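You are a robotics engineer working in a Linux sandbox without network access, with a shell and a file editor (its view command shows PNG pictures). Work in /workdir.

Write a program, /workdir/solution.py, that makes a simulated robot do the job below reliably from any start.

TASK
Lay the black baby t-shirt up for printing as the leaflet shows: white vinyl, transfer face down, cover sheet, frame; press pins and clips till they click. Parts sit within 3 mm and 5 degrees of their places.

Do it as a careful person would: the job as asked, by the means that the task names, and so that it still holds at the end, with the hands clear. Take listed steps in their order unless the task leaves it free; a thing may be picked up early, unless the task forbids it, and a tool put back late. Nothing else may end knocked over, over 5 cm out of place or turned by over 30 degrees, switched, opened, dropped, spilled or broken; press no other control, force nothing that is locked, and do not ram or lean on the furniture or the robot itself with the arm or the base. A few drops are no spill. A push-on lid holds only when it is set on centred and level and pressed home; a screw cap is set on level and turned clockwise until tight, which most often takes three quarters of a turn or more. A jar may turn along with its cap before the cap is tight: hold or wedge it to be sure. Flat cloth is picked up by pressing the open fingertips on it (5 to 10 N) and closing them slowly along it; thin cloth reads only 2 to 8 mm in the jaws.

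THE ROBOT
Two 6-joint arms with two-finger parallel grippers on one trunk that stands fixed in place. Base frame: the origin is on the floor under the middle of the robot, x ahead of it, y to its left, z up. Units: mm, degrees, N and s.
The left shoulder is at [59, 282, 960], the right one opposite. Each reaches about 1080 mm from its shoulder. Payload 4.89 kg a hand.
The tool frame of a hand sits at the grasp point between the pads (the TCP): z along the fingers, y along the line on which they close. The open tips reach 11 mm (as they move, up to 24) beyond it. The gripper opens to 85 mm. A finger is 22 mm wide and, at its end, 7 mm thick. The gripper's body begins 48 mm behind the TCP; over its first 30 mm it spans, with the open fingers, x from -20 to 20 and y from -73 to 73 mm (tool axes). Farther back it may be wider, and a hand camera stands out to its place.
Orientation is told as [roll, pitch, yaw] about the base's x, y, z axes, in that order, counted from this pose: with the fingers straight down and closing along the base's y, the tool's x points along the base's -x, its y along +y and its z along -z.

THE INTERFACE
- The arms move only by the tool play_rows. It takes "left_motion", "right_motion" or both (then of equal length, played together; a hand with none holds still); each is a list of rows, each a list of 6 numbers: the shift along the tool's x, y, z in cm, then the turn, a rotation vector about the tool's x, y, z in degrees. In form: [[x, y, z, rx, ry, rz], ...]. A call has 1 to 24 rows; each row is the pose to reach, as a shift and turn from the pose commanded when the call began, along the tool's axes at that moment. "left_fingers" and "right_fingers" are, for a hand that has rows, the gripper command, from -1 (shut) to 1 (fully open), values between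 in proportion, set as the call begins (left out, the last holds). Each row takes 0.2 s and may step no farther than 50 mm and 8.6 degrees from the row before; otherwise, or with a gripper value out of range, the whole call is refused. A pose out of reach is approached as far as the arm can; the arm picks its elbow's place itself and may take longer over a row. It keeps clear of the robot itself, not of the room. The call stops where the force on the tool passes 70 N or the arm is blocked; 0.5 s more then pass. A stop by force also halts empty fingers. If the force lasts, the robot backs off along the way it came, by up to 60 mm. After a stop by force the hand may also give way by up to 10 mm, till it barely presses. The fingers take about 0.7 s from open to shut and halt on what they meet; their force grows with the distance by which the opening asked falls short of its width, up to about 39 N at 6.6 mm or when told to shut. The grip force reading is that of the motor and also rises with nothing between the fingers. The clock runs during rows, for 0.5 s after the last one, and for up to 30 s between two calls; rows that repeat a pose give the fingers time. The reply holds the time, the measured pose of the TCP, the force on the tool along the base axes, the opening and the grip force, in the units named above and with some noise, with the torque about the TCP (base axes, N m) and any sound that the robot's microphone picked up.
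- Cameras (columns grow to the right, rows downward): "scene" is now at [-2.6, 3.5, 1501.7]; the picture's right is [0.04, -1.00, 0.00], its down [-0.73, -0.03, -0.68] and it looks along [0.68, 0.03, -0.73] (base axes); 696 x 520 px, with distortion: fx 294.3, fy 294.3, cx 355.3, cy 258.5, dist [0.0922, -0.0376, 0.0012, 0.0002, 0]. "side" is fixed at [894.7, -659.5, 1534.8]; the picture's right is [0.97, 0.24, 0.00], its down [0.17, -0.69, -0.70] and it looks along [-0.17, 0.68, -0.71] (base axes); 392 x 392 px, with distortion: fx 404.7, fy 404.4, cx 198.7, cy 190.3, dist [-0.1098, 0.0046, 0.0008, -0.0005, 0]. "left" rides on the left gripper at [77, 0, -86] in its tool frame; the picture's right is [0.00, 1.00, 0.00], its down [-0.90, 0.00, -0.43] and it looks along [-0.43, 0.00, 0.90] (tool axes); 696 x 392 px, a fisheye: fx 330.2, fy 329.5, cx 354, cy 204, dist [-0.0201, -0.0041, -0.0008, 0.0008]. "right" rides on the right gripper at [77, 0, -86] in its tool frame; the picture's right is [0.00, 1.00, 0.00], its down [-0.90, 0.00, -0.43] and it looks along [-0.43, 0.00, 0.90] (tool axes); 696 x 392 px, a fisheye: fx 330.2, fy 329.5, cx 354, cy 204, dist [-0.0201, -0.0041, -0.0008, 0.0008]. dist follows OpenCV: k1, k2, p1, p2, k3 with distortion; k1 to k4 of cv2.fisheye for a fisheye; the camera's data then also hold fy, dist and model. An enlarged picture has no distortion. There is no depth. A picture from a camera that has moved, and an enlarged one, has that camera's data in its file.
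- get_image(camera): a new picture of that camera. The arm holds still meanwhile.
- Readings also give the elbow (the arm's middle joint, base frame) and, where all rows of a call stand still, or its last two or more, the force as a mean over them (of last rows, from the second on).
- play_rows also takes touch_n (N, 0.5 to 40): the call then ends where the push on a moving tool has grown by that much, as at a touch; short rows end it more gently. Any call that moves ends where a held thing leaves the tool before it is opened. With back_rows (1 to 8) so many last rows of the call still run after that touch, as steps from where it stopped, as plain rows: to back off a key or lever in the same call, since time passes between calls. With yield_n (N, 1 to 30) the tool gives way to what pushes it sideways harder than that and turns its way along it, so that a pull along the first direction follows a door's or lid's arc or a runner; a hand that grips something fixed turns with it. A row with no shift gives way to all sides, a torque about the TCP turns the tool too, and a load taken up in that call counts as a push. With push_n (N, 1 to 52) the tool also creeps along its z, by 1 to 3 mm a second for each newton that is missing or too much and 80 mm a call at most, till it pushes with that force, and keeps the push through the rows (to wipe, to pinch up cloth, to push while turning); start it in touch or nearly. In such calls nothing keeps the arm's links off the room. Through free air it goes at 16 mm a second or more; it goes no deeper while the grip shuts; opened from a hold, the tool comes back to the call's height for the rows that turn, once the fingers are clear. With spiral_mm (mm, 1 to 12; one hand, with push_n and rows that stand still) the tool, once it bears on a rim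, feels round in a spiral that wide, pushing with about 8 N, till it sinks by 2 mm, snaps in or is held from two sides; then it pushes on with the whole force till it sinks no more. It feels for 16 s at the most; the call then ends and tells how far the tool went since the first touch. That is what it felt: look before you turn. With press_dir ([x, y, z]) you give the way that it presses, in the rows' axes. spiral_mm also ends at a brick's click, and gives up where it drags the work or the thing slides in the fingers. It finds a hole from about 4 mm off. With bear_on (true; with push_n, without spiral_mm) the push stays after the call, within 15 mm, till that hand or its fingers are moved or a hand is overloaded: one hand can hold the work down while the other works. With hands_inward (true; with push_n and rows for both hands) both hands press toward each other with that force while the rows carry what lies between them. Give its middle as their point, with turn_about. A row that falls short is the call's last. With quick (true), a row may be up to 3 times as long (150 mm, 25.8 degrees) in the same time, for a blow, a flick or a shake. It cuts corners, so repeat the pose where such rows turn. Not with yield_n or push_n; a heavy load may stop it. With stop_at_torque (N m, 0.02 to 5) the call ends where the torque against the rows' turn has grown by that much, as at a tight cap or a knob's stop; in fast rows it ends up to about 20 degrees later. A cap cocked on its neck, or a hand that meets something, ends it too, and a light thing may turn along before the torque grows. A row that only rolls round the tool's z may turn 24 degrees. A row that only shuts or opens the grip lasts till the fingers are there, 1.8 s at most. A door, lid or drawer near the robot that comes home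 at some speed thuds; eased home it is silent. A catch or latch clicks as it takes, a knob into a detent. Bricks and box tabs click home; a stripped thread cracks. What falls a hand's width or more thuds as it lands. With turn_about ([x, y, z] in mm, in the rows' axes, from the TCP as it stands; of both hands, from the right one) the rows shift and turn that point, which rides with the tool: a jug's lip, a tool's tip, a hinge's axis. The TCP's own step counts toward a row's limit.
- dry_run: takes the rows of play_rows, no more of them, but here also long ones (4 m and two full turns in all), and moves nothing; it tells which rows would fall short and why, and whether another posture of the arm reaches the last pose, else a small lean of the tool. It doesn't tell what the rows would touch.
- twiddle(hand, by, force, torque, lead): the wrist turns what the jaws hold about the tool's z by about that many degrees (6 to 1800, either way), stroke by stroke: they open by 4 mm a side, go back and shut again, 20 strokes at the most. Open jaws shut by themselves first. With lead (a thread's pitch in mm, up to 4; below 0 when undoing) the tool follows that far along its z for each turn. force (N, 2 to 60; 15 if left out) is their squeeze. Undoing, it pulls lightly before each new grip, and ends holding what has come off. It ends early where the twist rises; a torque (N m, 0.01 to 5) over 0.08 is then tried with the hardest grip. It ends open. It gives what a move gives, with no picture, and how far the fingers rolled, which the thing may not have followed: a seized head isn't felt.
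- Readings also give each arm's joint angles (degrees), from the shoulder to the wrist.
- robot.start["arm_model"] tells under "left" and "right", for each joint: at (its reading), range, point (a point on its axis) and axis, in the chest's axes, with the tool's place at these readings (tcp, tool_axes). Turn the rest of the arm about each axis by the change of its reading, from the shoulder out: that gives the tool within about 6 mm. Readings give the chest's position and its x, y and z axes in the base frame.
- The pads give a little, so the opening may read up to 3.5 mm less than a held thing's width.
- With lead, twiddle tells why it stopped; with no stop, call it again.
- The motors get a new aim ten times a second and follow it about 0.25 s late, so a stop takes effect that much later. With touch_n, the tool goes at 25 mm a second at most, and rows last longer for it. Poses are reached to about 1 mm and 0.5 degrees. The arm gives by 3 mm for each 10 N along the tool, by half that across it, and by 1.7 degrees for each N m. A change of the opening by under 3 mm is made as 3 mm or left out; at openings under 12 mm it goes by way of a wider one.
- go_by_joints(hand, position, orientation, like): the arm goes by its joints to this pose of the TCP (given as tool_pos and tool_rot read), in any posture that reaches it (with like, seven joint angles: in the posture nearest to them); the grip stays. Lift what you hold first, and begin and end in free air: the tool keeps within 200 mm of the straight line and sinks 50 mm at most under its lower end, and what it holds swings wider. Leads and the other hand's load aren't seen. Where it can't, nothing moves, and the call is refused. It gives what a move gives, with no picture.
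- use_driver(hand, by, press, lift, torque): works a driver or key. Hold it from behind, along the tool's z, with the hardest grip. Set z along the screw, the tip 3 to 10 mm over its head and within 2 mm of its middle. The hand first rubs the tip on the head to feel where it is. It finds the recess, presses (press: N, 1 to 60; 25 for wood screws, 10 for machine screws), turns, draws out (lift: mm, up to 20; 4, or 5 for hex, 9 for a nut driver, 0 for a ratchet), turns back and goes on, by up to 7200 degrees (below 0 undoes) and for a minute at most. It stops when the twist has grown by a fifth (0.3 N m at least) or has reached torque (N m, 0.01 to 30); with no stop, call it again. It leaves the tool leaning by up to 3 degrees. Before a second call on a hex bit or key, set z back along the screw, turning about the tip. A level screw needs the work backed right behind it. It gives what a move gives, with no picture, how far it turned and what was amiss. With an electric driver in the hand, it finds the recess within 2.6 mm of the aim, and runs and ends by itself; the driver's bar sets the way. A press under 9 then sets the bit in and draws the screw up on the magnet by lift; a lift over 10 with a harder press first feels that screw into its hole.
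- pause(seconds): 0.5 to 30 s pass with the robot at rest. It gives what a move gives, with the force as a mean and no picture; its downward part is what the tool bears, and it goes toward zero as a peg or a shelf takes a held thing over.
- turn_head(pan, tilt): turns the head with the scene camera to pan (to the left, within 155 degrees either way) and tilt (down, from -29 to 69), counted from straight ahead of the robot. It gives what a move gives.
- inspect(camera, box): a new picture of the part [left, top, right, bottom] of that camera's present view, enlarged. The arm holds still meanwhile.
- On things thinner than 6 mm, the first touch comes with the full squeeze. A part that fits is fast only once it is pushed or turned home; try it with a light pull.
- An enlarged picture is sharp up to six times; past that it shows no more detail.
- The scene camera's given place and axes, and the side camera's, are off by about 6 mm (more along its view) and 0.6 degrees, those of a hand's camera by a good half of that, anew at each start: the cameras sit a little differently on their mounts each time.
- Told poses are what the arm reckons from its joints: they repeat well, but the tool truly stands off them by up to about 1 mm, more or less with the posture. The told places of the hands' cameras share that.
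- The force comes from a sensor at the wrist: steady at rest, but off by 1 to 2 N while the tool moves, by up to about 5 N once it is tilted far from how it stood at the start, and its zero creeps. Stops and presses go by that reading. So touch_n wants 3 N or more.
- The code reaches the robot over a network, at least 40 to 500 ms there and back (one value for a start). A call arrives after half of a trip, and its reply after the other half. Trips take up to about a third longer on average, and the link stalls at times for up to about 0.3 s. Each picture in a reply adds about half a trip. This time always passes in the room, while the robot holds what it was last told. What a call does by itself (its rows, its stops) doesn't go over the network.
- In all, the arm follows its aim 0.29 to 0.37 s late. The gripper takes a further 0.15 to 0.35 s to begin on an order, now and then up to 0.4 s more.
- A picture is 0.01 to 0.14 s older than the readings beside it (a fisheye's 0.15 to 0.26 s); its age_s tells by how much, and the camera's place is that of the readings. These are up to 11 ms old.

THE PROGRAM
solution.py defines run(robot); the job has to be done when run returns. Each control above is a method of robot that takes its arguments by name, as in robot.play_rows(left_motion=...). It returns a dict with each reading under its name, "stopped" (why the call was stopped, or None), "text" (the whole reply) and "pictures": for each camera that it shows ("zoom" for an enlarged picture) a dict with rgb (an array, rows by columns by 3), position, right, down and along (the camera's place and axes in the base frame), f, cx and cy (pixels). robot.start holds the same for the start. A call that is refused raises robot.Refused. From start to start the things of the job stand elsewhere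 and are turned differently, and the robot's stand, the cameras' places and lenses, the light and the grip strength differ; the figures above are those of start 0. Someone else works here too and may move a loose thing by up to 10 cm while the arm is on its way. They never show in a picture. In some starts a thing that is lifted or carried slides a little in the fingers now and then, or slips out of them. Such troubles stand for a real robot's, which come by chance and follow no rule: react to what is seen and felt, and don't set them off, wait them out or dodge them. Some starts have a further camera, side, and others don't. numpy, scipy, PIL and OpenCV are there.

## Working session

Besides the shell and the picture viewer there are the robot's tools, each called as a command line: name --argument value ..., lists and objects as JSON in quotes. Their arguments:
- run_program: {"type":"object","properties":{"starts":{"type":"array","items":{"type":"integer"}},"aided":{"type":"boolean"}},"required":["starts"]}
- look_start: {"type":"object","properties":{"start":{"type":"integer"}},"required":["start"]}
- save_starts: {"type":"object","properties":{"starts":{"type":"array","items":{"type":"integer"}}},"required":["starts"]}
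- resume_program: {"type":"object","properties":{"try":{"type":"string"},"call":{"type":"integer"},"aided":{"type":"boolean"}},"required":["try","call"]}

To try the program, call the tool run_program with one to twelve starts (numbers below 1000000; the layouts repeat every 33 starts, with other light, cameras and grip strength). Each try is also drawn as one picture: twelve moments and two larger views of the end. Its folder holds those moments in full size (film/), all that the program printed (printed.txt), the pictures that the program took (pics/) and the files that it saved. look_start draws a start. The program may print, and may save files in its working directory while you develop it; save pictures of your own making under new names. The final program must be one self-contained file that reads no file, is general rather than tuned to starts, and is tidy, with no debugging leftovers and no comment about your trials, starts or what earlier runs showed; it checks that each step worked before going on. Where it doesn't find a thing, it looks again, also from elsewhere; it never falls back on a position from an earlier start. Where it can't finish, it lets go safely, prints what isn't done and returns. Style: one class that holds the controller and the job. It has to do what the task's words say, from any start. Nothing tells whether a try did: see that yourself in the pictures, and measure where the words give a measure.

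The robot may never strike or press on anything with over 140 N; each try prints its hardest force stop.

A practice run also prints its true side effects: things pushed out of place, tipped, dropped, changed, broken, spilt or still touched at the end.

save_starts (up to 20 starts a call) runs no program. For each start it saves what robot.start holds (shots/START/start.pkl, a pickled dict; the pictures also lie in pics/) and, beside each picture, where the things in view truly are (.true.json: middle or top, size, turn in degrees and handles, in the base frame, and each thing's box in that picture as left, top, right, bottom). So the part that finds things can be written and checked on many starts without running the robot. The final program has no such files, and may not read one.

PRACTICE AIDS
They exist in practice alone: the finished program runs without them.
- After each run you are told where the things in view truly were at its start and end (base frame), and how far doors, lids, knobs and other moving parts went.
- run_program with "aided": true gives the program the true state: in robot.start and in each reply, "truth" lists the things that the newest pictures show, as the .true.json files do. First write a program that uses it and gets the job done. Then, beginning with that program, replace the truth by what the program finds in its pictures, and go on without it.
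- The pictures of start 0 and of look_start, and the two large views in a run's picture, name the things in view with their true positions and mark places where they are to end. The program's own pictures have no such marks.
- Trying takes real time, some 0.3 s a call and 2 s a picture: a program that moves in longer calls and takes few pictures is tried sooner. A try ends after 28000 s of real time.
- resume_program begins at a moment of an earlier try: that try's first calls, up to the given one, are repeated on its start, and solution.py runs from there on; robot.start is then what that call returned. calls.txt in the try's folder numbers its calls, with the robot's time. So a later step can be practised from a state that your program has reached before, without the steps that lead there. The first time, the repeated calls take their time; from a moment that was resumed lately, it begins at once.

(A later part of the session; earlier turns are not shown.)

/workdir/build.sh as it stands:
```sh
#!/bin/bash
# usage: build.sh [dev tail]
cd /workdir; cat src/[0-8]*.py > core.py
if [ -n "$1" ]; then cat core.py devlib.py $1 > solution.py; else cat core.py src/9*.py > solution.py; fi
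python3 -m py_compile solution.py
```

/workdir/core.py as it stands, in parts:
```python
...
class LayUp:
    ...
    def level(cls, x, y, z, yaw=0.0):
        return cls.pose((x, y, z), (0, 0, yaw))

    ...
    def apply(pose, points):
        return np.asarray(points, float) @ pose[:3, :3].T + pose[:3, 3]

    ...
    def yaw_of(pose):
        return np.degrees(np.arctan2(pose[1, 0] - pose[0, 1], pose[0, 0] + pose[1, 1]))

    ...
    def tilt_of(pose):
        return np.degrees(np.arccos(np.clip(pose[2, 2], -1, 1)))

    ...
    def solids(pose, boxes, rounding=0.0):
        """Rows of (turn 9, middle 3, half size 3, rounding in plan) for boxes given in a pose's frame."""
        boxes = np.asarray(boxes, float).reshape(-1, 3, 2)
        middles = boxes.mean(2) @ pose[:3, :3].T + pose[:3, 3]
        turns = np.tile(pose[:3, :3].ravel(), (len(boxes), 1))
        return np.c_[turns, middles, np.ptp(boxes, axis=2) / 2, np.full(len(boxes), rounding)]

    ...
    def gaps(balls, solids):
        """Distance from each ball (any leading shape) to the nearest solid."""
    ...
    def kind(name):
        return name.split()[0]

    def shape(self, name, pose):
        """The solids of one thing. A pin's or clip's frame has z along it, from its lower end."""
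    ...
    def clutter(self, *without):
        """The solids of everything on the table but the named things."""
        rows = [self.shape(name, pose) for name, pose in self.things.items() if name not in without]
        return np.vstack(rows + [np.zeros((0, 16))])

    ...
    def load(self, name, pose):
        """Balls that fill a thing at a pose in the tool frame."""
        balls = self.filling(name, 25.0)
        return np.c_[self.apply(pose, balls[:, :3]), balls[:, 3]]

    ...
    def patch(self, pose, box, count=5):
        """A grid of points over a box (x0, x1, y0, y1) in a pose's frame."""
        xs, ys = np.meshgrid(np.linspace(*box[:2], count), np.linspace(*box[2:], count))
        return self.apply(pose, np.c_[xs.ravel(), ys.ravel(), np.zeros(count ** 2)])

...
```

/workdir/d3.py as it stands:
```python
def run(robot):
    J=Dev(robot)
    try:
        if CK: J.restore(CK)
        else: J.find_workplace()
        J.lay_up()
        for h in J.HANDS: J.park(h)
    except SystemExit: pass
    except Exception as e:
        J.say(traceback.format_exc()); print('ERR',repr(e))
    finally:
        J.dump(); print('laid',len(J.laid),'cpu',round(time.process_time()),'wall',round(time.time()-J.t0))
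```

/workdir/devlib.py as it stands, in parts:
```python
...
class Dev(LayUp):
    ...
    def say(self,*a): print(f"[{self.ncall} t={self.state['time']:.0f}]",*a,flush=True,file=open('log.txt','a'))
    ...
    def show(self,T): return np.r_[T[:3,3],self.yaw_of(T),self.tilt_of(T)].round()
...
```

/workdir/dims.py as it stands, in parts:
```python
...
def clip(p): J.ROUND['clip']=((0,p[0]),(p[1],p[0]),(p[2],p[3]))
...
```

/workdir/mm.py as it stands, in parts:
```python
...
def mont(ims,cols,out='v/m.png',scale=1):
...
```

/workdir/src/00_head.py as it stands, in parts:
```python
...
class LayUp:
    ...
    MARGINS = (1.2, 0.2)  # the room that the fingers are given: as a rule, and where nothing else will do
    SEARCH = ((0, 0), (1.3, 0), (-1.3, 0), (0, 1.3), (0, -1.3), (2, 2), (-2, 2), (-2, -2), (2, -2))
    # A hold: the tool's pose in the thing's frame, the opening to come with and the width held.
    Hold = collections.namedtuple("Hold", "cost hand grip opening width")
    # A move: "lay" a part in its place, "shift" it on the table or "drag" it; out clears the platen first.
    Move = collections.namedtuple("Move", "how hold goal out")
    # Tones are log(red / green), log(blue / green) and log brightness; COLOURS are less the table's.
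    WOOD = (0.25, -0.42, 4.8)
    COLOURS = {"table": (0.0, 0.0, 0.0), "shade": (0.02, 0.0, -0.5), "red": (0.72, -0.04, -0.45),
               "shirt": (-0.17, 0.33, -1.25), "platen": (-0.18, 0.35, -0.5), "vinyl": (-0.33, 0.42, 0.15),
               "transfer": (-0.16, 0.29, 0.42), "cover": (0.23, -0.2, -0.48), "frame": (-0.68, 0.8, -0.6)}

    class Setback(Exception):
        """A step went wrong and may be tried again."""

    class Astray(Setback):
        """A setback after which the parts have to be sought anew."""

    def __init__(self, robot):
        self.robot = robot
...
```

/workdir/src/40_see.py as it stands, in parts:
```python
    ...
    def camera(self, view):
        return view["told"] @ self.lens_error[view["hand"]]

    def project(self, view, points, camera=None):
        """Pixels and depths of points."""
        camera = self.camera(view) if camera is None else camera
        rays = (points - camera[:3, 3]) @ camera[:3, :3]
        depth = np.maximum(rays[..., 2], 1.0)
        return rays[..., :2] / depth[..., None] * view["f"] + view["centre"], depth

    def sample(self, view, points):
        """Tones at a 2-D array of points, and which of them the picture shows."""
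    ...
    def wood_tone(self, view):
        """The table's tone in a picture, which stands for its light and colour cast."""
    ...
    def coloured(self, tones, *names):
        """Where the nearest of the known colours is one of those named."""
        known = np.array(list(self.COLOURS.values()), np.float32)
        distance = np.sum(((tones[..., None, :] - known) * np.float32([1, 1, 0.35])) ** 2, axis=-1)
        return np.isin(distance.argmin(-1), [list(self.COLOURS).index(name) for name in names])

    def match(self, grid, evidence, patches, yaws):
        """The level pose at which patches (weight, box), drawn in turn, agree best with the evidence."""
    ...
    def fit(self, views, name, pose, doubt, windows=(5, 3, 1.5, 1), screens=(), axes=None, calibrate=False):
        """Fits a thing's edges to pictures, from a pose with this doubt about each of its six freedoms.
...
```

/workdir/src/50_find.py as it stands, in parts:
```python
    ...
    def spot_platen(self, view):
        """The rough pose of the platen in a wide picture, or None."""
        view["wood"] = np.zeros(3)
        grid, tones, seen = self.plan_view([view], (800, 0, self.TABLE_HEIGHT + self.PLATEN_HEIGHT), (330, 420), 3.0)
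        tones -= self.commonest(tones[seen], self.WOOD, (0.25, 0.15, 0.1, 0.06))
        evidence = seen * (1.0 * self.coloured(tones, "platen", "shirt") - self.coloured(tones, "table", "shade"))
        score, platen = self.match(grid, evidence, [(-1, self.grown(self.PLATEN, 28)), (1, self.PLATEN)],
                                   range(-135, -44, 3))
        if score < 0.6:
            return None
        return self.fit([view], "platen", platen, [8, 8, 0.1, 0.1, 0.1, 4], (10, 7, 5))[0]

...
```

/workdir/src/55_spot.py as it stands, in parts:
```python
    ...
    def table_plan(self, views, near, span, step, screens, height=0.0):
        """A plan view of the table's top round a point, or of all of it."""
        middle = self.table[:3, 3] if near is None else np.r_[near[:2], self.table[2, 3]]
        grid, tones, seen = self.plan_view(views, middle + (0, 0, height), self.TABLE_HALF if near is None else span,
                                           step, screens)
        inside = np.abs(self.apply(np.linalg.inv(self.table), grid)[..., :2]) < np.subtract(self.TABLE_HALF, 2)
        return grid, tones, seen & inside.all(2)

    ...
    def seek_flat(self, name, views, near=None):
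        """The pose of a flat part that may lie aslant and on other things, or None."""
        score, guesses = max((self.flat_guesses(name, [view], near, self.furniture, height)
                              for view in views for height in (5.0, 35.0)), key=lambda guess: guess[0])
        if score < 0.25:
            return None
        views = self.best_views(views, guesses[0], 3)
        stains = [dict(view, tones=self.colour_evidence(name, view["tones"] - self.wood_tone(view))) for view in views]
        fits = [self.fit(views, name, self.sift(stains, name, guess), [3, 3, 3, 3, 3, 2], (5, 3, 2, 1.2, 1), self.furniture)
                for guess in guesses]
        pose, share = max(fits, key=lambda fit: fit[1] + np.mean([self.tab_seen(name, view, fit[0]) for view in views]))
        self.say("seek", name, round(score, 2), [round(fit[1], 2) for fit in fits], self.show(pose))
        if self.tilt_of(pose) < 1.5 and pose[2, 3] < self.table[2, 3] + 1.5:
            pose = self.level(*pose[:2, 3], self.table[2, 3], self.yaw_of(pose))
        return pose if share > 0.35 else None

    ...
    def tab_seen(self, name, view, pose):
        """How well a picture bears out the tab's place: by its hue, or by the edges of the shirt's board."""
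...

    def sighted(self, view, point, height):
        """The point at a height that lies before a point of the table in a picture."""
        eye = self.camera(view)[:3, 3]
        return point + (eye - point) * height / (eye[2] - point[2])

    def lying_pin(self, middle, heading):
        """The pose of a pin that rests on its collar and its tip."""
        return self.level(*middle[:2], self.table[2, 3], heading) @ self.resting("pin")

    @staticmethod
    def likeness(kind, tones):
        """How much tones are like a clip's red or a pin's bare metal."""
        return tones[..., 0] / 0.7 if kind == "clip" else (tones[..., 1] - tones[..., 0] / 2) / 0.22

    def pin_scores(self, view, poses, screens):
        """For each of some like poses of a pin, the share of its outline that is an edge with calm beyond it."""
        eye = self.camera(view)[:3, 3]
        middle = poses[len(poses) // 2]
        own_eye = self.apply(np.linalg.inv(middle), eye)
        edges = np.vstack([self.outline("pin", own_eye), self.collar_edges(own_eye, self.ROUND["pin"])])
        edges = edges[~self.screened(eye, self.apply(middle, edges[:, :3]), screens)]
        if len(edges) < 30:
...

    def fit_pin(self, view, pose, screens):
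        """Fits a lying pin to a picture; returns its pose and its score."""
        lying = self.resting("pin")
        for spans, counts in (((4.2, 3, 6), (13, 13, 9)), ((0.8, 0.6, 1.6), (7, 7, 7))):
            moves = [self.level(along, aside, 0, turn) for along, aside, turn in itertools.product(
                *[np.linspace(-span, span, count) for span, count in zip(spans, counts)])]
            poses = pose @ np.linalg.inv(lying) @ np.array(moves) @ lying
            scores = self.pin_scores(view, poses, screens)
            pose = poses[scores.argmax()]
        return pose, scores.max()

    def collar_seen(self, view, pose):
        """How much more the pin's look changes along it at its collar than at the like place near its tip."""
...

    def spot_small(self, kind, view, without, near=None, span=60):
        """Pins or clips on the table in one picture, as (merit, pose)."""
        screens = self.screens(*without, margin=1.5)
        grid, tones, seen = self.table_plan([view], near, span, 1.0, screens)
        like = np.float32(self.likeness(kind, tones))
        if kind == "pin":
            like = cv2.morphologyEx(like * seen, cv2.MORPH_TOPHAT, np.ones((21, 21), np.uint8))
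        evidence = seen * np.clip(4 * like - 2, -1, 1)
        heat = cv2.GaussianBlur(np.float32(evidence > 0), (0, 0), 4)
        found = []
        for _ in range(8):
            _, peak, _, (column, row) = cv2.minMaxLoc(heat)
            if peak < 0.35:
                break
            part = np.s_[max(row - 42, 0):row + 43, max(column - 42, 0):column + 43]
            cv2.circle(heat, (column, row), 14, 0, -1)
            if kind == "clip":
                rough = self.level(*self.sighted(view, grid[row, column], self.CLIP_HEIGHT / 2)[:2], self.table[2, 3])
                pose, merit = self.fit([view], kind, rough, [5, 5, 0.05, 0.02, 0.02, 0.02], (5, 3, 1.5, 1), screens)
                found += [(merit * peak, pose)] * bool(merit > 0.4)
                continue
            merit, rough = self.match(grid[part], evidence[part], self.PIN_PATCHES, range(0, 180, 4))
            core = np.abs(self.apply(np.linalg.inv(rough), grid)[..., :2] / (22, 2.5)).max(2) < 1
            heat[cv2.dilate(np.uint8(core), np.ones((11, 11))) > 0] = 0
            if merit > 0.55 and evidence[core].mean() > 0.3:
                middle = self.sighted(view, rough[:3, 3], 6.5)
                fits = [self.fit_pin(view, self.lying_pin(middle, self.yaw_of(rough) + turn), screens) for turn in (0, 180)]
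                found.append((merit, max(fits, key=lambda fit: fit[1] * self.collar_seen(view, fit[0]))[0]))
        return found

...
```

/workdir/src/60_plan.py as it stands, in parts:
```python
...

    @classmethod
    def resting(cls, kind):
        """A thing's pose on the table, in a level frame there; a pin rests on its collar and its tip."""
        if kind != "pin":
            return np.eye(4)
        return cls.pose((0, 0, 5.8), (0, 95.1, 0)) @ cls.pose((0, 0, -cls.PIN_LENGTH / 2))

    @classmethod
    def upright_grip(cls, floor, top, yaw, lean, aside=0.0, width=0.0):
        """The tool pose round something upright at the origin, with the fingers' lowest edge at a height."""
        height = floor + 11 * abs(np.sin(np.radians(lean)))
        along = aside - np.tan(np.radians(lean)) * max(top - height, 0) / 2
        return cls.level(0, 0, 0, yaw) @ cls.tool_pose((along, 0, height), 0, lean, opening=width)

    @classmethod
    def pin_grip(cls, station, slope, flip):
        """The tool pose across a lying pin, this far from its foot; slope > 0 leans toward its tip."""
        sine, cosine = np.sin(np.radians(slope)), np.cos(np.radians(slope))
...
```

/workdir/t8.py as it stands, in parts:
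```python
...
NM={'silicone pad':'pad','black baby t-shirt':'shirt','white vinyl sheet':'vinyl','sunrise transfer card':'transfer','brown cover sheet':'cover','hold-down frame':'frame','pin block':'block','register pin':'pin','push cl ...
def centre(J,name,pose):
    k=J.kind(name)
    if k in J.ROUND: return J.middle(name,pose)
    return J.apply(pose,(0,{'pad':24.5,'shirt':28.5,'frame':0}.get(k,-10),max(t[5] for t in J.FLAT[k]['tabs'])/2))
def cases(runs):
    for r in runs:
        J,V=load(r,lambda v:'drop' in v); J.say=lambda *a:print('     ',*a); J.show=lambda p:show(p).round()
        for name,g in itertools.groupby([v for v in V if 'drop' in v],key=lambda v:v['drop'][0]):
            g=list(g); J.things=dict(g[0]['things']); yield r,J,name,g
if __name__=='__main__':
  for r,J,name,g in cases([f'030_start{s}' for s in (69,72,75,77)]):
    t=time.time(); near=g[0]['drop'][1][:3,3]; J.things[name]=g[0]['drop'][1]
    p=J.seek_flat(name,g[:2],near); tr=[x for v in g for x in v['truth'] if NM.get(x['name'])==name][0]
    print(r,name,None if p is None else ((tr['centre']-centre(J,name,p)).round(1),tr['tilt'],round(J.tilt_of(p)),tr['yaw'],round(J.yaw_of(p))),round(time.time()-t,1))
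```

```bash
cd /workdir && ./build.sh d3.py && cat off.py mm.py && sed -i 's/g\[:2\],near/g[:3],near/' t8.py && python3 t8.py
```

```text
from core import *
import pickle
from mm import mont
class Fake:
    def __init__(s,start): s.start=start
def job(s=0): return LayUp(Fake(pickle.load(open(f'shots/{s}/start.pkl','rb'))))
def oldview(l,opening=85):
    P=l['pic']; told=np.eye(4); told[:3,:3]=Rotation.from_matrix(np.array([P['right'],P['down'],P['along']]).T).as_matrix(); told[:3,3]=P['position']
    T=np.eye(4); T[:3,3],T[:3,:3]=l['pose']
    return dict(hand=l['h'],told=told,f=P['f'],centre=np.array([P['cx'],P['cy']]),tones=LayUp.tones(P['rgb']),tool=T,opening=opening,rgb=P['rgb'])
def draw(J,v,name,pose,window=1.5,screens=(),crop=True,size=600,gain=True):
    own,px,n,st=J.trace(v,name,pose,window,screens); at,d=J.project(v,J.apply(pose,own))
    e=np.sum((at-px)*n,1)*d/v['f']
    im=v['rgb']; lo=np.zeros(2); k=1.
    if crop and len(at):
        c=(at.min(0)+at.max(0))/2; h=np.ptp(at,axis=0).max()/2*1.15+4; lo=c-h; k=size/(2*h)
        im=cv2.warpAffine(im,np.array([[k,0,-k*lo[0]],[0,k,-k*lo[1]]]),(size,size),flags=cv2.INTER_CUBIC)
    if gain: im=np.clip(255*(im/max(np.percentile(im,97),1)*.9)**.8,0,255).astype(np.uint8)
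    im=np.ascontiguousarray(im)
    for a,ee,s in zip((at-lo)*k,e,st): cv2.circle(im,tuple((a*16).astype(int)),14,(0,255,0) if abs(ee)<.5 and s>.3 else (255,0,255),-1,cv2.LINE_AA,4)
    return im
np.set_printoptions(suppress=True,precision=2,linewidth=150)
def load(run,which=None):
    L=pickle.load(open(f'runs/{run}/log.pkl','rb')); J=job(0)
    J.lens_error.update(L['lens_error']); J.platen=L['platen']; J.wood=L['wood']; J.things=dict(L['things']); J.laid=L['laid']
    if L['table'] is not None: J.set_table(L['table'])
    for v in L['views']:
        if 'jpg' in v: v['rgb']=cv2.imdecode(v.pop('jpg'),1)
        if which is not None and not which(v): continue
        v['tones']=LayUp.tones(v['rgb'])
        v['fingers']=np.zeros(v['rgb'].shape[:2],np.uint8) if v['tool'] is None else J.finger_mask(v,v['tool'],v['opening'])
    return J,L['views']
def sceneview(s):
    P=pickle.load(open(f'shots/{s}/start.pkl','rb'))['pictures']['scene']
    K=np.array([[P['f'],0,P['cx']],[0,P['f'],P['cy']],[0,0,1]]); rgb=cv2.undistort(P['rgb'],K,np.array(P['dist']))
    told=np.eye(4); told[:3,:3]=Rotation.from_matrix(np.array([P['right'],P['down'],P['along']]).T).as_matrix(); told[:3,3]=P['position']
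    return dict(hand='scene',told=told,f=P['f'],centre=np.array([P['cx'],P['cy']]),tones=LayUp.tones(rgb),fingers=np.zeros(rgb.shape[:2],np.uint8),rgb=rgb)
def show(T): return np.r_[T[:3,3],LayUp.yaw_of(T),LayUp.tilt_of(T)]
def rgbplan(J,views,middle,half,step,screens=()):
    vs=[dict(v,tones=v['rgb'].astype(np.float32),wood=np.zeros(3)) for v in views]
    g,t,s=J.plan_view(vs,middle,half,step,screens); return g,np.clip(t,0,255).astype(np.uint8)
def truth(s):
    import json,glob
    out=[]
    for f in glob.glob(f'shots/{s}/**/*.true.json',recursive=True):
        d=json.load(open(f)); d=d if isinstance(d,list) else d.get('things',d)
        for t in d:
            if not any(t['name']==o['name'] and t.get('centre')==o.get('centre') for o in out): out.append(t)
    return out
import sys,numpy as np,cv2
from PIL import Image
def mont(ims,cols,out='v/m.png',scale=1):
    ims=[np.array(Image.open(i).convert('RGB')) if isinstance(i,str) else i for i in ims]
    ims=[np.dstack([i]*3) if i.ndim==2 else i for i in ims]
    if scale!=1: ims=[cv2.resize(i,None,fx=scale,fy=scale,interpolation=cv2.INTER_AREA if scale<1 else cv2.INTER_CUBIC) for i in ims]
    H=max(i.shape[0] for i in ims);W=max(i.shape[1] for i in ims)
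    rows=(len(ims)+cols-1)//cols
    M=np.zeros((rows*H,cols*W,3),np.uint8)
    for k,i in enumerate(ims): M[k//cols*H:k//cols*H+i.shape[0],k%cols*W:k%cols*W+i.shape[1]]=i
    Image.fromarray(M).save(out)
if __name__=='__main__':
    mont(sys.argv[3:],int(sys.argv[1]),scale=float(sys.argv[2]))
      seek frame 0.67 [0.8] [943. 142. 732.  83.  11.]
030_start69 frame (array([0.1, 0.5, 0.9]), 11, 11, -96.0, 83) 3.0
      seek cover 0.78 [0.75, 0.9] [757. -61. 751. -90.  22.]
030_start69 cover (array([ 0.5, -0.1,  0. ]), 22, 22, -90.0, -90) 2.8
      seek pad 0.93 [0.74, 0.86] [806. 376. 725. -95.   5.]
030_start69 pad (array([ 0.4,  0.4, -0.1]), 5, 5, -95.0, -95) 2.8
      seek transfer 0.86 [0.67, 0.78] [846. 108. 763. -55.  12.]
030_start69 transfer (array([ 0.7,  0.7, -1.2]), 11, 12, -54.0, -55) 2.8
      seek frame 0.76 [0.62] [ 771. -122.  762.   50.   20.]
030_start72 frame (array([ 1.1, -1.5,  0.6]), 20, 20, -130.0, 50) 2.7
      seek transfer 0.85 [0.63, 0.78] [ 888. -257.  721.  -89.    0.]
030_start72 transfer (array([ 0.7, -0.7,  0.2]), 1, 0, -89.0, -89) 2.1
      seek vinyl 0.72 [0.59, 0.74] [ 855. -254.  734. -112.   15.]
030_start72 vinyl (array([ 0.7, -1.1, -0.3]), 15, 15, -112.0, -112) 2.1
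      seek cover 0.74 [0.7, 0.81] [ 603. -167.  730.  -95.   10.]
030_start72 cover (array([ 0.4, -0.2,  0.2]), 11, 10, -95.0, -95) 2.6
      seek cover 0.27 [0.03, 0.07] [ 723. -113.  734. -133.   10.]
030_start75 cover None 2.7
      seek frame 0.73 [0.75] [796. -51. 763.  57.  11.]
030_start75 frame (array([-0.3,  0.1, -0.6]), 11, 11, -123.0, 57) 2.9
      seek transfer 0.84 [0.66, 0.79] [851. -75. 761. -64.  12.]
030_start75 transfer (array([ 0.1,  0.7, -2. ]), 12, 12, -63.0, -64) 1.9
      seek vinyl 0.59 [0.59, 0.71] [ 731. -110.  774.  142.   18.]
030_start75 vinyl (array([-12.3, -15.6,  -2.5]), 18, 18, -39.0, 142) 2.0
      seek transfer 0.85 [0.77, 0.91] [ 842. -259.  722. -101.    0.]
030_start77 transfer (array([ 0.5, -0. , -0.4]), 1, 0, -101.0, -101) 2.1
      seek pad 0.93 [0.67, 0.76] [674. 210. 722. -78.   0.]
030_start77 pad (array([ 0.3,  1.3, -0.7]), 0, 0, -78.0, -78) 2.0
      seek vinyl 0.85 [0.76, 0.91] [ 811. -288.  737.  -92.   14.]
030_start77 vinyl (array([ 0.1,  0.6, -0.5]), 15, 14, -91.0, -92) 2.1
      seek frame 0.7 [0.8] [822. -89. 742. 102.  14.]
030_start77 frame (array([-0.1,  0.6,  0.2]), 14, 14, -79.0, 102) 2.1
```

```bash
cd /workdir && cat > t9.py <<'E'
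from t8 import *
ims=[]
for r,J,name,g in cases(['030_start75']):
    if name in ('cover','vinyl'):
        ims+=[cv2.resize(v['rgb'],(420,int(420*v['rgb'].shape[0]/v['rgb'].shape[1]))) for v in g]
        print(name,g[0]['drop'][1][:3,3],[x for v in g for x in v['truth'] if NM.get(x['name'])==name][0])
mont(ims,3)
E
python3 t9.py
```

```text
cover [709.9  -53.44 799.74] {'name': 'brown cover sheet', 'centre': [694.0, -55.0, 748.0], 'size': [166.0, 116.0, 19.0], 'yaw': -79.0, 'tilt': 17, 'foot_top_z': [717.0, 778.0]}
vinyl [ 755.71 -118.87  799.74] {'name': 'white vinyl sheet', 'centre': [722.0, -117.0, 781.0], 'size': [166.0, 116.0, 19.0], 'yaw': -39.0, 'tilt': 18, 'foot_top_z': [742.0, 820.0]}
```

View /workdir/v/m.png

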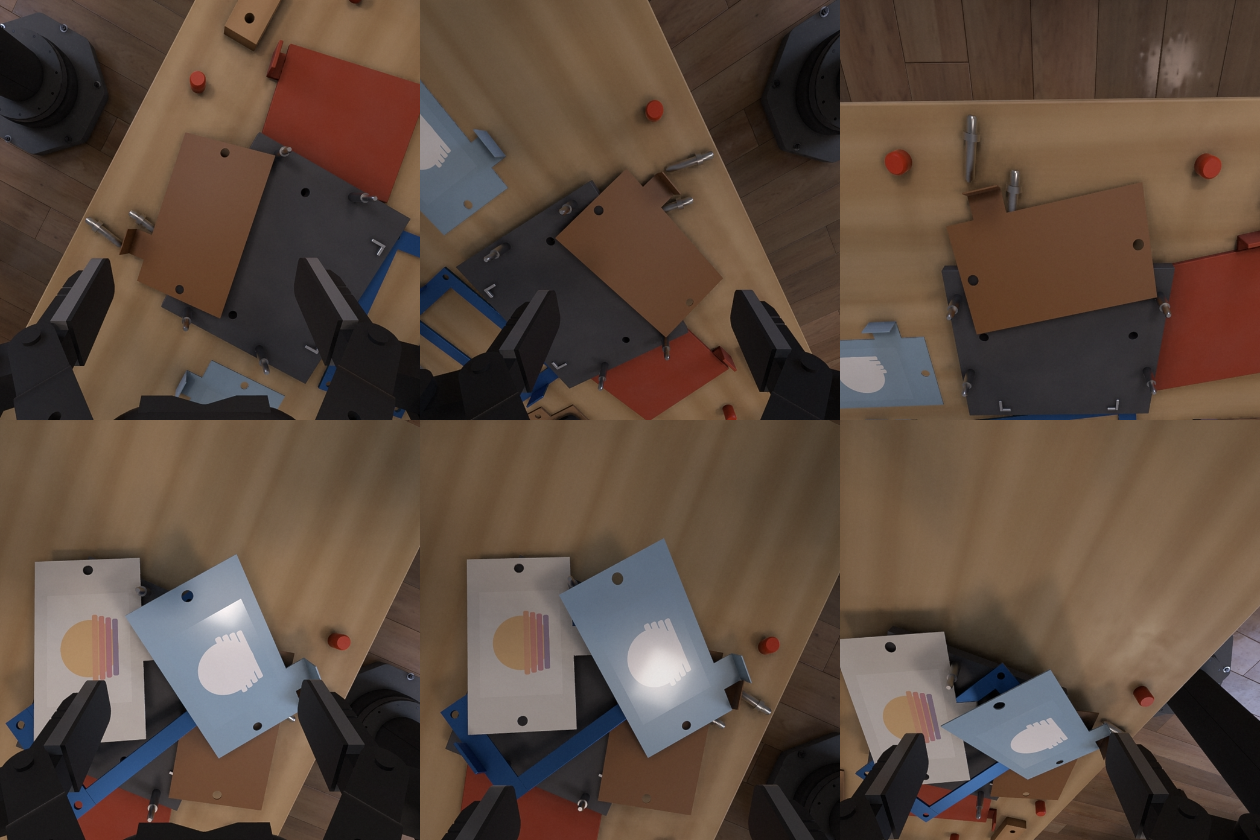

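```bash
cd /workdir && cat > t9.py <<'E'
from t8 import *
for r,J,name,g in cases([f'030_start{s}' for s in (69,72,75,77)]):
    if name=='cover':
        tr=[x for v in g for x in v['truth'] if NM.get(x['name'])==name][0]
        for v in g:
            P=J.level(*tr['centre'],tr['yaw'])@J.level(0,10,-9)
            t,s=J.sample(v,J.patch(P,(-45,45,-25,25),9)[None]); t=(t-J.wood_tone(v))[s]
            print(r,'wood',v['wood'],J.wood[v['hand']],'cover',np.percentile(t,[10,50,90],axis=0).ravel(), J.coloured(t,'cover').mean())
for run in ('026_start41','026_start42','026_start44','026_start45','026_start47'):
    J,V=load(run,lambda v:'locate' in v['tag'])
    for v in V:
        if 'tones' in v and 'cover' in v['things'] and len(v['laid'])==6:
            P=v['things']['cover']; t,s=J.sample(v,J.patch(P,(-60,60,-35,35),9)[None]); t=(t-J.wood_tone(v))[s]
            if len(t): print(run,'wood',v['wood'],J.wood[v['hand']],'cover',np.percentile(t,[10,50,90],axis=0).ravel(), J.coloured(t,'cover').mean())
E
python3 t9.py
```

```text
030_start69 wood [ 0.26 -0.37  4.51] [ 0.25 -0.36  4.63] cover [ 0.2  -0.34 -0.69  0.22 -0.29 -0.62  0.24 -0.25 -0.57] 1.0
030_start69 wood [ 0.25 -0.36  4.58] [ 0.25 -0.36  4.63] cover [ 0.2  -0.36 -0.75  0.22 -0.31 -0.68  0.25 -0.26 -0.61] 1.0
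030_start69 wood [ 0.25 -0.36  4.59] [ 0.25 -0.36  4.63] cover [ 0.2  -0.31 -0.76  0.22 -0.26 -0.71  0.24 -0.22 -0.64] 1.0
030_start72 wood [ 0.24 -0.32  4.7 ] [ 0.23 -0.31  4.7 ] cover [ 0.1  -0.02 -0.24  0.12  0.01 -0.21  0.13  0.04 -0.2 ] 0.0
030_start72 wood [ 0.24 -0.32  4.68] [ 0.23 -0.31  4.7 ] cover [ 0.13 -0.11 -0.32  0.15 -0.08 -0.28  0.17 -0.03 -0.21] 0.5384615384615384
030_start72 wood [ 0.24 -0.33  4.7 ] [ 0.23 -0.31  4.7 ] cover [ 0.15 -0.12 -0.35  0.16 -0.1  -0.32  0.17 -0.08 -0.31] 0.9876543209876543
030_start75 wood [ 0.23 -0.29  4.64] [ 0.23 -0.28  4.54] cover [ 0.1  -0.07 -0.37  0.12 -0.   -0.28  0.15  0.05 -0.2 ] 0.14814814814814814
030_start75 wood [ 0.23 -0.29  4.48] [ 0.23 -0.28  4.54] cover [ 0.11 -0.04 -0.24  0.13 -0.02 -0.21  0.14  0.01 -0.18] 0.0
030_start75 wood [ 0.24 -0.3   4.6 ] [ 0.23 -0.28  4.54] cover [ 0.13 -0.09 -0.39  0.15 -0.06 -0.34  0.17 -0.02 -0.29] 0.3950617283950617
026_start41 wood [ 0.25 -0.38  4.62] [ 0.25 -0.37  4.74] cover [ 0.19 -0.21 -0.66  0.2  -0.16 -0.56  0.22 -0.13 -0.43] 1.0
026_start42 wood [ 0.22 -0.29  4.63] [ 0.22 -0.29  4.6 ] cover [ 0.15 -0.16 -0.59  0.18 -0.12 -0.51  0.2  -0.07 -0.43] 0.8765432098765432
026_start44 wood [ 0.23 -0.31  4.71] [ 0.23 -0.3   4.66] cover [ 0.17 -0.19 -0.63  0.19 -0.16 -0.55  0.22 -0.13 -0.51] 1.0
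026_start45 wood [ 0.2  -0.28  4.71] [ 0.2  -0.27  4.77] cover [ 0.19 -0.16 -0.59  0.2  -0.15 -0.54  0.21 -0.13 -0.5 ] 1.0
026_start47 wood [ 0.28 -0.41  4.72] [ 0.28 -0.4   4.7 ] cover [ 0.2  -0.26 -0.65  0.23 -0.19 -0.59  0.24 -0.12 -0.51] 1.0
```

```bash
cd /workdir && python3 - <<'E'
import re
def sub(f,a,b,n=1):
    s=open(f).read(); assert s.count(a)>=1,(f,a); assert n==0 or s.count(a)==n,(f,a,s.count(a)); open(f,'w').write(s.replace(a,b))
sub('src/00_head.py','''    COLOURS = {"table": (0.0, 0.0, 0.0), "shade": (0.02, 0.0, -0.5), "red": (0.72, -0.04, -0.45),
               "shirt": (-0.17, 0.33, -1.25), "platen": (-0.18, 0.35, -0.5), "vinyl": (-0.33, 0.42, 0.15),
               "transfer": (-0.16, 0.29, 0.42), "cover": (0.23, -0.2, -0.48), "frame": (-0.68, 0.8, -0.6)}
''','''    COLOURS = {"table": (0.0, 0.0, 0.0), "table in half shade": (0.02, 0.0, -0.25), "table in shade": (0.02, 0.0, -0.5),
               "red": (0.72, -0.04, -0.45), "shirt": (-0.17, 0.33, -1.25), "platen": (-0.18, 0.35, -0.5),
               "vinyl": (-0.33, 0.42, 0.15), "transfer": (-0.16, 0.29, 0.42), "frame": (-0.68, 0.8, -0.6),
               "cover": (0.23, -0.2, -0.48), "cover in glare": (0.15, -0.03, -0.28)}
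''')
sub('src/40_see.py','''        return np.isin(distance.argmin(-1), [list(self.COLOURS).index(name) for name in names])''',
'''        return np.array([self.kind(colour) in names for colour in self.COLOURS])[distance.argmin(-1)]''')
sub('src/50_find.py','self.coloured(tones, "table", "shade")','self.coloured(tones, "table")')
sub('src/55_spot.py','''key=lambda fit: fit[1] + np.mean([self.tab_seen(name, view, fit[0]) for view in views]))''',
'''key=lambda fit: 4 * fit[1] + np.mean([self.tab_seen(name, view, fit[0]) for view in views]))''')
sub('src/55_spot.py','''[round(fit[1], 2) for fit in fits], self.show(pose))''','''[(round(fit[1], 2), np.mean([self.tab_seen(name, view, fit[0]) for view in views]).round(2).item()) for fit in fits], self.show(pose))''')
E
./build.sh d3.py && python3 t8.py; cat t7.py | head -40; ls runs | tail -40 | tr '\n' ' '
```

```text
      seek frame 0.67 [(0.8, 1.0)] [943. 142. 732.  83.  11.]
030_start69 frame (array([0.1, 0.5, 0.9]), 11, 11, -96.0, 83) 2.0
      seek cover 0.78 [(0.75, 0.0), (0.9, 1.0)] [757. -61. 751. -90.  22.]
030_start69 cover (array([ 0.5, -0.1,  0. ]), 22, 22, -90.0, -90) 2.1
      seek pad 0.93 [(0.73, 0.0), (0.86, 1.0)] [806. 376. 725. -95.   5.]
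030_start69 pad (array([ 0.4,  0.4, -0.1]), 5, 5, -95.0, -95) 2.0
      seek transfer 0.86 [(0.67, 0.27), (0.78, 1.0)] [846. 108. 763. -55.  12.]
030_start69 transfer (array([ 0.7,  0.7, -1.2]), 11, 12, -54.0, -55) 2.0
      seek frame 0.76 [(0.62, 0.83)] [ 771. -122.  762.   50.   20.]
030_start72 frame (array([ 1.1, -1.5,  0.6]), 20, 20, -130.0, 50) 2.1
      seek transfer 0.85 [(0.63, 0.0), (0.78, 1.0)] [ 888. -257.  721.  -89.    0.]
030_start72 transfer (array([ 0.7, -0.7,  0.2]), 1, 0, -89.0, -89) 2.7
      seek vinyl 0.72 [(0.59, 0.93), (0.74, 1.0)] [ 855. -254.  734. -112.   15.]
030_start72 vinyl (array([ 0.7, -1.1, -0.3]), 15, 15, -112.0, -112) 2.7
      seek cover 0.92 [(0.71, 0.0), (0.82, 1.0)] [ 603. -167.  730.  -95.   10.]
030_start72 cover (array([ 0.5, -0.2,  0.2]), 11, 10, -95.0, -95) 2.3
      seek cover 0.87 [(0.6, 0.0), (0.71, 1.0)] [707. -52. 744. -79.  18.]
030_start75 cover (array([-0.8, -0.6, -1.6]), 17, 18, -79.0, -79) 2.9
      seek frame 0.73 [(0.75, 1.0)] [796. -51. 763.  57.  11.]
030_start75 frame (array([-0.3,  0.1, -0.6]), 11, 11, -123.0, 57) 2.8
      seek transfer 0.84 [(0.66, 0.0), (0.79, 1.0)] [851. -75. 761. -64.  12.]
030_start75 transfer (array([ 0.1,  0.7, -2. ]), 12, 12, -63.0, -64) 3.1
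      seek vinyl 0.59 [(0.59, 1.0), (0.71, 0.77)] [ 731. -110.  774.  -38.   18.]
030_start75 vinyl (array([-0.2,  0. , -0.7]), 18, 18, -39.0, -38) 2.7
      seek transfer 0.85 [(0.77, 0.0), (0.91, 1.0)] [ 842. -259.  722. -101.    0.]
030_start77 transfer (array([ 0.5, -0. , -0.4]), 1, 0, -101.0, -101) 2.6
      seek pad 0.93 [(0.67, 0.0), (0.76, 1.0)] [674. 210. 722. -78.   0.]
030_start77 pad (array([ 0.3,  1.3, -0.7]), 0, 0, -78.0, -78) 2.2
      seek vinyl 0.85 [(0.76, 0.85), (0.91, 1.0)] [ 811. -288.  737.  -92.   14.]
030_start77 vinyl (array([ 0.1,  0.6, -0.5]), 15, 14, -91.0, -92) 2.1
      seek frame 0.7 [(0.8, 1.0)] [822. -89. 742. 102.  14.]
030_start77 frame (array([-0.1,  0.6,  0.2]), 14, 14, -79.0, 102) 3.0
from lay import *
J,V=load('025_start37',lambda v:False)
rest={h:J.tool_pose((420,400*J.SIDE[h],1040),0) for h in J.HANDS}; J.tool=lambda h:rest[h]
print({n:show(p).round(1) for n,p in J.things.items()})
W=world(4); print(show(W.things['pad']),show(W.things['platen']))
name='pad'; pose=J.things[name]; cl=J.clutter(name)
print('out',J.way_out(name,pose,cl))
G=J.grips('pad',True)
res=[]
for h in J.HANDS:
  for g in G:
    r=J.room(h,[pose@g.grip],g.opening,cl)[0]; res.append((round(r,1),h,g.cost,g.width,J.twist(g.grip)[:3].round(1),round(J.reach(h,[pose@g.grip])[0])))
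res.sort(key=lambda r:-r[0])
for r in res[:10]: print(r)
mont([plan_img(J,label='37')],1)
018_start18 019_start18 020_start18 021_start18 022_start18 023_start33 023_start34 023_start35 023_start36 023_start37 023_start38 023_start39 023_start40 024_start38 025_start33 025_start34 025_start35 025_start36 025_start37 025_start39 025_start40 025_start50 026_start37 026_start41 026_start42 026_start43 026_start44 026_start45 026_start46 026_start47 027_start41 028_start41 029_start66 029_start68 029_start71 029_start74 030_start69 030_start72 030_start75 030_start77 
```

```bash
cd /workdir && cat > ed.py <<'E'
def sub(f,a,b,n=1):
    f='src/'+f if '/' not in f and f[0].isdigit() else f
    s=open(f).read(); assert s.count(a)>=1,(f,a); assert n==0 or s.count(a)==n,(f,a,s.count(a)); open(f,'w').write(s.replace(a,b))
def swap(f,name,new):
    """replace a whole method (with its decorators) by new text"""
    import re
    f='src/'+f; s=open(f).read()
    m=re.search(r'(?:    @[^\n]*\n)*    def '+name+r'\(.*?(?=\n\n    (?:@|def |# ---)|\n*\Z)',s,re.S); assert m,name
    new=new.strip('\n')
    open(f,'w').write(s[:m.start()]+new+s[m.end()+(0 if new else 2):])
E
python3 - <<'E'
from ed import *
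swap('60_plan.py','resting','''
    @classmethod
    def resting(cls, posture):
        """A thing's pose on the table, in a level frame there; a pin rests on its collar and its tip."""
        if posture == "pin":
            return cls.pose((0, 0, 5.8), (0, 95.1, 0)) @ cls.pose((0, 0, -cls.PIN_LENGTH / 2))
        if posture == "clip on its side":
            return cls.pose((-cls.CLIP_HEIGHT / 2, 0, cls.CLIP_RADIUS), (0, 90, 0))
        return cls.pose((0, 0, cls.CLIP_HEIGHT), (180, 0, 0)) if posture == "clip upside down" else np.eye(4)

    @classmethod
    def posture(cls, name, pose):
        """The kind of a thing and, for a clip that isn't upright, how it lies."""
        if cls.kind(name) != "clip" or pose[2, 2] > 0.7:
            return cls.kind(name)
        return "clip on its side" if pose[2, 2] > -0.7 else "clip upside down"
''')
swap('55_spot.py','lying_pin','')
swap('55_spot.py','likeness','''
    @staticmethod
    def likeness(kind, tones, seen, on_table):
        """How much a plan view is like a clip's red or a pin's bare metal, which elsewhere shows only by contrast."""
        if kind == "clip":
            return tones[..., 0] / 0.7
        if on_table:
            like = (tones[..., 1] - tones[..., 0] / 2) / 0.22
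        else:
            like = np.linalg.norm((tones - np.median(tones[seen], axis=0)) * (1, 1, 0.5), axis=2) / 0.2
        return cv2.morphologyEx(np.float32(like * seen), cv2.MORPH_TOPHAT, np.ones((21, 21), np.uint8))
''')
swap('55_spot.py','spot_small','''
    def bore_seen(self, view, pose):
        """How clearly a picture shows the dark bore in a clip's foot; below 0 if it should and doesn't."""
        eye = self.apply(np.linalg.inv(pose), self.camera(view)[:3, 3])
        ring = np.exp(1j * np.linspace(0, 2 * np.pi, 12, endpoint=False)) * np.array([[1.5], [5.5]])
        tones, seen = self.sample(view, self.apply(pose, np.dstack([ring.real, ring.imag, 0 * ring.real])))
        inner, outer = np.median(tones[..., 2], axis=1)
        return seen.all() * max(-eye[2] / np.linalg.norm(eye) - 0.15, 0) * np.clip((outer - inner) / 0.15 - 1, -1, 1)

    def fit_clip(self, views, under, screens, slack=0.05):
        """Fits a clip, however it lies, over a point whose height has this slack; returns its pose and its share."""
        pose, share = self.fit(views, "clip", self.level(*under), [5, 5, slack, 0.02, 0.02, 0.02], (5, 3, 1.5, 1), screens)
        for heading in range(0, 180, 30) if share < 0.75 else ():
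            lying = self.fit(views, "clip", self.level(*under, heading) @ self.resting("clip on its side"),
                             [5, 5, slack, 0.02, 0.02, 15], (5, 3, 2, 1.5, 1), screens)
            if lying[1] > share + 0.1 * (pose[2, 2] > 0.7):
                pose, share = lying
        ends = (pose, pose @ self.resting("clip upside down"))
        self.say("   clip", round(share, 2), [[round(self.bore_seen(view, end), 2) for view in views] for end in ends])
        return max(ends, key=lambda end: sum(self.bore_seen(view, end) for view in views)), share

    def floors(self):
        """The faces of other things on which a pin or clip may lie: their heights over the table and their solids."""
        rows = self.clutter()
        rows = rows[(rows[:, 8] > 0.99) & (rows[:, 12:14].min(1) > 7) & (rows[:, 15] == 0)]
        tops = np.round(rows[:, 11] + rows[:, 14] - self.table[2, 3], 1)
        return [(top, rows[tops == top]) for top in np.unique(tops)]

    def screens_over(self, height, *without):
        """The solids that may hide a pin or clip that lies at a height over the table."""
        rows = self.screens(*without, margin=1.5)
        tops = rows[:, 11] + np.sum(np.abs(rows[:, 6:9]) * rows[:, 12:15], axis=1)
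        return rows[tops > self.table[2, 3] + height + 4.5] if height else rows

    def spot_small(self, kind, view, without, near=None, span=60, height=0.0, faces=None):
        """Pins or clips in one picture that lie on the table, or at a height on these faces, as (merit, pose)."""
        screens = self.screens_over(height, *without)
        grid, tones, seen = self.table_plan([view], near, span, 1.0, screens, height)
        if height:
            seen &= self.gaps(np.dstack([grid, np.zeros(seen.shape)]), faces) < 6
        if seen.sum() < 100:
            return []
        evidence = seen * np.clip(4 * self.likeness(kind, tones, seen, not height) - 2, -1, 1)
        heat = cv2.GaussianBlur(np.float32(evidence > 0), (0, 0), 4)
        found = []
        for _ in range(8):
            _, peak, _, (column, row) = cv2.minMaxLoc(heat)
            if peak < 0.35:
                break
            part = np.s_[max(row - 42, 0):row + 43, max(column - 42, 0):column + 43]
            cv2.circle(heat, (column, row), 14, 0, -1)
            if kind == "clip":
                pose, merit = self.fit_clip([view], self.sighted(view, grid[row, column], self.CLIP_HEIGHT / 2), screens)
                found += [(merit * peak, pose)] * bool(merit > 0.4)
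                continue
            merit, rough = self.match(grid[part], evidence[part], self.PIN_PATCHES, range(0, 180, 4))
            core = np.abs(self.apply(np.linalg.inv(rough), grid)[..., :2] / (22, 2.5)).max(2) < 1
            heat[cv2.dilate(np.uint8(core), np.ones((11, 11))) > 0] = 0
            self.say("   pin", height, round(merit, 2), round(evidence[core].mean(), 2), rough[:3, 3])
            if merit > 0.55 and evidence[core].mean() > 0.3:
                under = self.sighted(view, rough[:3, 3], 6.5)
                fits = [self.fit_pin(view, self.level(*under, self.yaw_of(rough) + turn) @ self.resting(kind), screens)
                        for turn in (0, 180)]
                found.append((merit, max(fits, key=lambda fit: fit[1] * self.collar_seen(view, fit[0]))[0]))
        return found

    def seek_small(self, name, views, near=None, span=60):
        """The pose of a pin or clip that lies anywhere and anyhow, as at least two pictures bear it out, or None."""
        kind, best = self.kind(name), (0.0, None)
        for (height, faces), view in itertools.product([(0.0, None)] + self.floors(), views):
            screens = self.screens_over(height, name)
            for _, pose in self.spot_small(kind, view, (name,), near, span, height, faces):
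                middle = self.middle(name, pose)
                others = [other for other in views if other is not view and self.sample(other, middle[None, None])[1].all()]
                if kind == "clip" and others:
                    pose, merit = self.fit_clip([view, *others], np.r_[middle[:2], self.table[2, 3] + height], screens, 2.0)
                    merit -= 0.45
                else:
                    merit = max((self.fit_pin(other, pose, screens, False)[1] - 0.2 for other in others), default=0.0)
                    merit *= self.collar_seen(view, pose) > 1.2
                self.say("   cand", height, round(merit, 2), middle, self.collar_seen(view, pose) if kind == "pin" else "")
                best = max(best, (merit, pose), key=lambda option: option[0])
        return best[1]
''')
swap('55_spot.py','sighted','''
    def sighted(self, view, point, height):
        """The point under what a picture shows at a height before a given point."""
        eye = self.camera(view)[:3, 3]
        return point + (eye - point) * (1, 1, 0) * height / (eye[2] - point[2])
''')
sub('55_spot.py','''    def fit_pin(self, view, pose, screens):''','''    def fit_pin(self, view, pose, screens, widely=True):''')
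sub('55_spot.py','''in (((4.2, 3, 6), (13, 13, 9)), ((0.8, 0.6, 1.6), (7, 7, 7))):''','''in [((4.2, 3, 6), (13, 13, 9))] * widely + [((0.8, 0.6, 1.6), (7, 7, 7))]:''')
E
cat > t9.py <<'E'
from t8 import *
V=len(sys.argv)>2
for r,J,name,g in cases([f'029_start{s}' for s in (66,68,71,74)]):
    if sys.argv[1] not in name: continue
    if not V: J.say=lambda *a:None
    t=time.time(); near=J.middle(name,g[0]['drop'][1]); J.things[name]=g[0]['drop'][1]
    p=J.seek_small(name,g[:3],near,110); ts=[x for v in g for x in v['truth'] if NM.get(x['name'])==J.kind(name)]
    others=[J.middle(n,q) for n,q in J.things.items() if J.kind(n)==J.kind(name) and n!=name]
    ts=[x for x in ts if all(np.linalg.norm(x['centre']-o)>8 for o in others)]
    if not ts: print(r,name,'no truth',p is None); continue
    tr=min(ts,key=lambda x:np.linalg.norm(x['centre']-near))
    print(r,name,'h',tr['centre'][2]-J.table[2,3].round(),'away',np.linalg.norm((tr['centre']-near)[:2]).round(),'tilt',tr['tilt'],None if p is None else ((tr['centre']-centre(J,name,p)).round(1),round(J.tilt_of(p))),round(time.time()-t,1))
E
./build.sh d3.py && python3 t9.py clip; python3 t9.py pin
```

```text
029_start66 clip 3 h 10.0 away 14.0 tilt 0 (array([ 0.6, -0.2, -0.1]), 0) 4.4
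029_start66 clip 1 h 12.0 away 144.0 tilt 0 None 2.9
029_start66 clip 2 h 10.0 away 8.0 tilt 0 (array([-0.2, -0.3, -1.6]), 0) 3.3
029_start68 clip 3 h 8.0 away 74.0 tilt 0 (array([ 0.7, -0.1, -0.4]), 0) 4.4
029_start68 clip 1 h 30.0 away 29.0 tilt 90 (array([-0. ,  0. , -0.2]), 90) 4.2
029_start71 clip 3 h 30.0 away 55.0 tilt 90 (array([ 0.1, -0.1, -0.7]), 90) 3.6
029_start71 clip 2 h 30.0 away 86.0 tilt 90 (array([-0.1,  0. , -0.3]), 90) 3.5
029_start74 clip 2 h 10.0 away 39.0 tilt 180 (array([-1.3,  0.1, -1.7]), 180) 3.4
029_start74 clip 1 h 10.0 away 84.0 tilt 106 (array([ 0.7,  0.4, -0.1]), 90) 4.4
029_start74 clip 3 h 9.0 away 15.0 tilt 90 (array([ 0. , -1.3,  0.7]), 90) 2.5
029_start66 pin 2 h 6.0 away 113.0 tilt 95 None 3.4
029_start66 pin 1 h 29.0 away 10.0 tilt 95 (array([ 0.4, -0.2,  1.2]), 95) 2.3
029_start68 pin 2 h 28.0 away 13.0 tilt 95 (array([-0.3,  1.8,  0.6]), 95) 4.5
029_start68 pin 1 h 6.0 away 27.0 tilt 95 (array([-0.1, -0.1, -0.2]), 95) 7.2
029_start71 pin 1 h 28.0 away 11.0 tilt 95 (array([0.3, 0. , 0.3]), 95) 7.2
029_start74 pin 1 h 12.0 away 2.0 tilt 95 (array([-0.3,  0.2,  1.5]), 95) 2.6
029_start74 pin 2 h 29.0 away 39.0 tilt 95 (array([-0.3,  0.7,  0.8]), 95) 3.1
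```

```bash
cd /workdir && cat > t10.py <<'E'
from t8 import *
ims=[]
for r,J,name,g in cases([f'029_start{s}' for s in (68,71,74)]):
    if 'clip' not in name: continue
    J.say=lambda *a:None
    near=J.middle(name,g[0]['drop'][1]); J.things[name]=g[0]['drop'][1]
    p=J.seek_small(name,g[:3],near,110)
    if p[2,2]>0.7: continue
    print(r,name,[[round(J.bore_seen(v,e),2) for v in g] for e in (p,p@J.resting('clip upside down'))])
    for v in g:
        c=J.project(v,J.middle(name,p))[0]; f=J.project(v,p[:3,3])[0]; k=3
        im=cv2.warpAffine(v['rgb'],np.array([[k,0,100-k*c[0]],[0,k,100-k*c[1]]]),(200,200),flags=cv2.INTER_CUBIC)
        cv2.circle(im,tuple(((f-c)*k+100).astype(int)),2,(0,255,0),-1); ims.append(im)
mont(ims,6)
E
python3 t10.py
```

```text
029_start68 clip 1 [[np.float64(-0.0), np.float64(-0.0), np.float64(-0.0)], [np.float64(-0.05), np.float64(-0.0), np.float64(-0.0)]]
029_start71 clip 3 [[np.float64(-0.0), np.float64(-0.0), np.float64(0.19)], [np.float64(-0.0), np.float64(-0.0), np.float64(-0.0)]]
029_start71 clip 2 [[np.float64(0.13), np.float64(0.45), np.float64(-0.01)], [np.float64(-0.0), np.float64(-0.0), np.float64(-0.0)]]
029_start74 clip 2 [[np.float64(0.81), np.float64(0.8), np.float64(0.61)], [np.float64(0.0), np.float64(-0.0), np.float64(-0.0)]]
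029_start74 clip 1 [[np.float64(-0.0), np.float64(-0.0), np.float64(-0.0)], [np.float64(-0.16), np.float64(-0.1), np.float64(-0.58)]]
029_start74 clip 3 [[np.float64(-0.01), np.float64(0.45), np.float64(-0.0)], [np.float64(-0.0), np.float64(-0.0), np.float64(-0.05)]]
```

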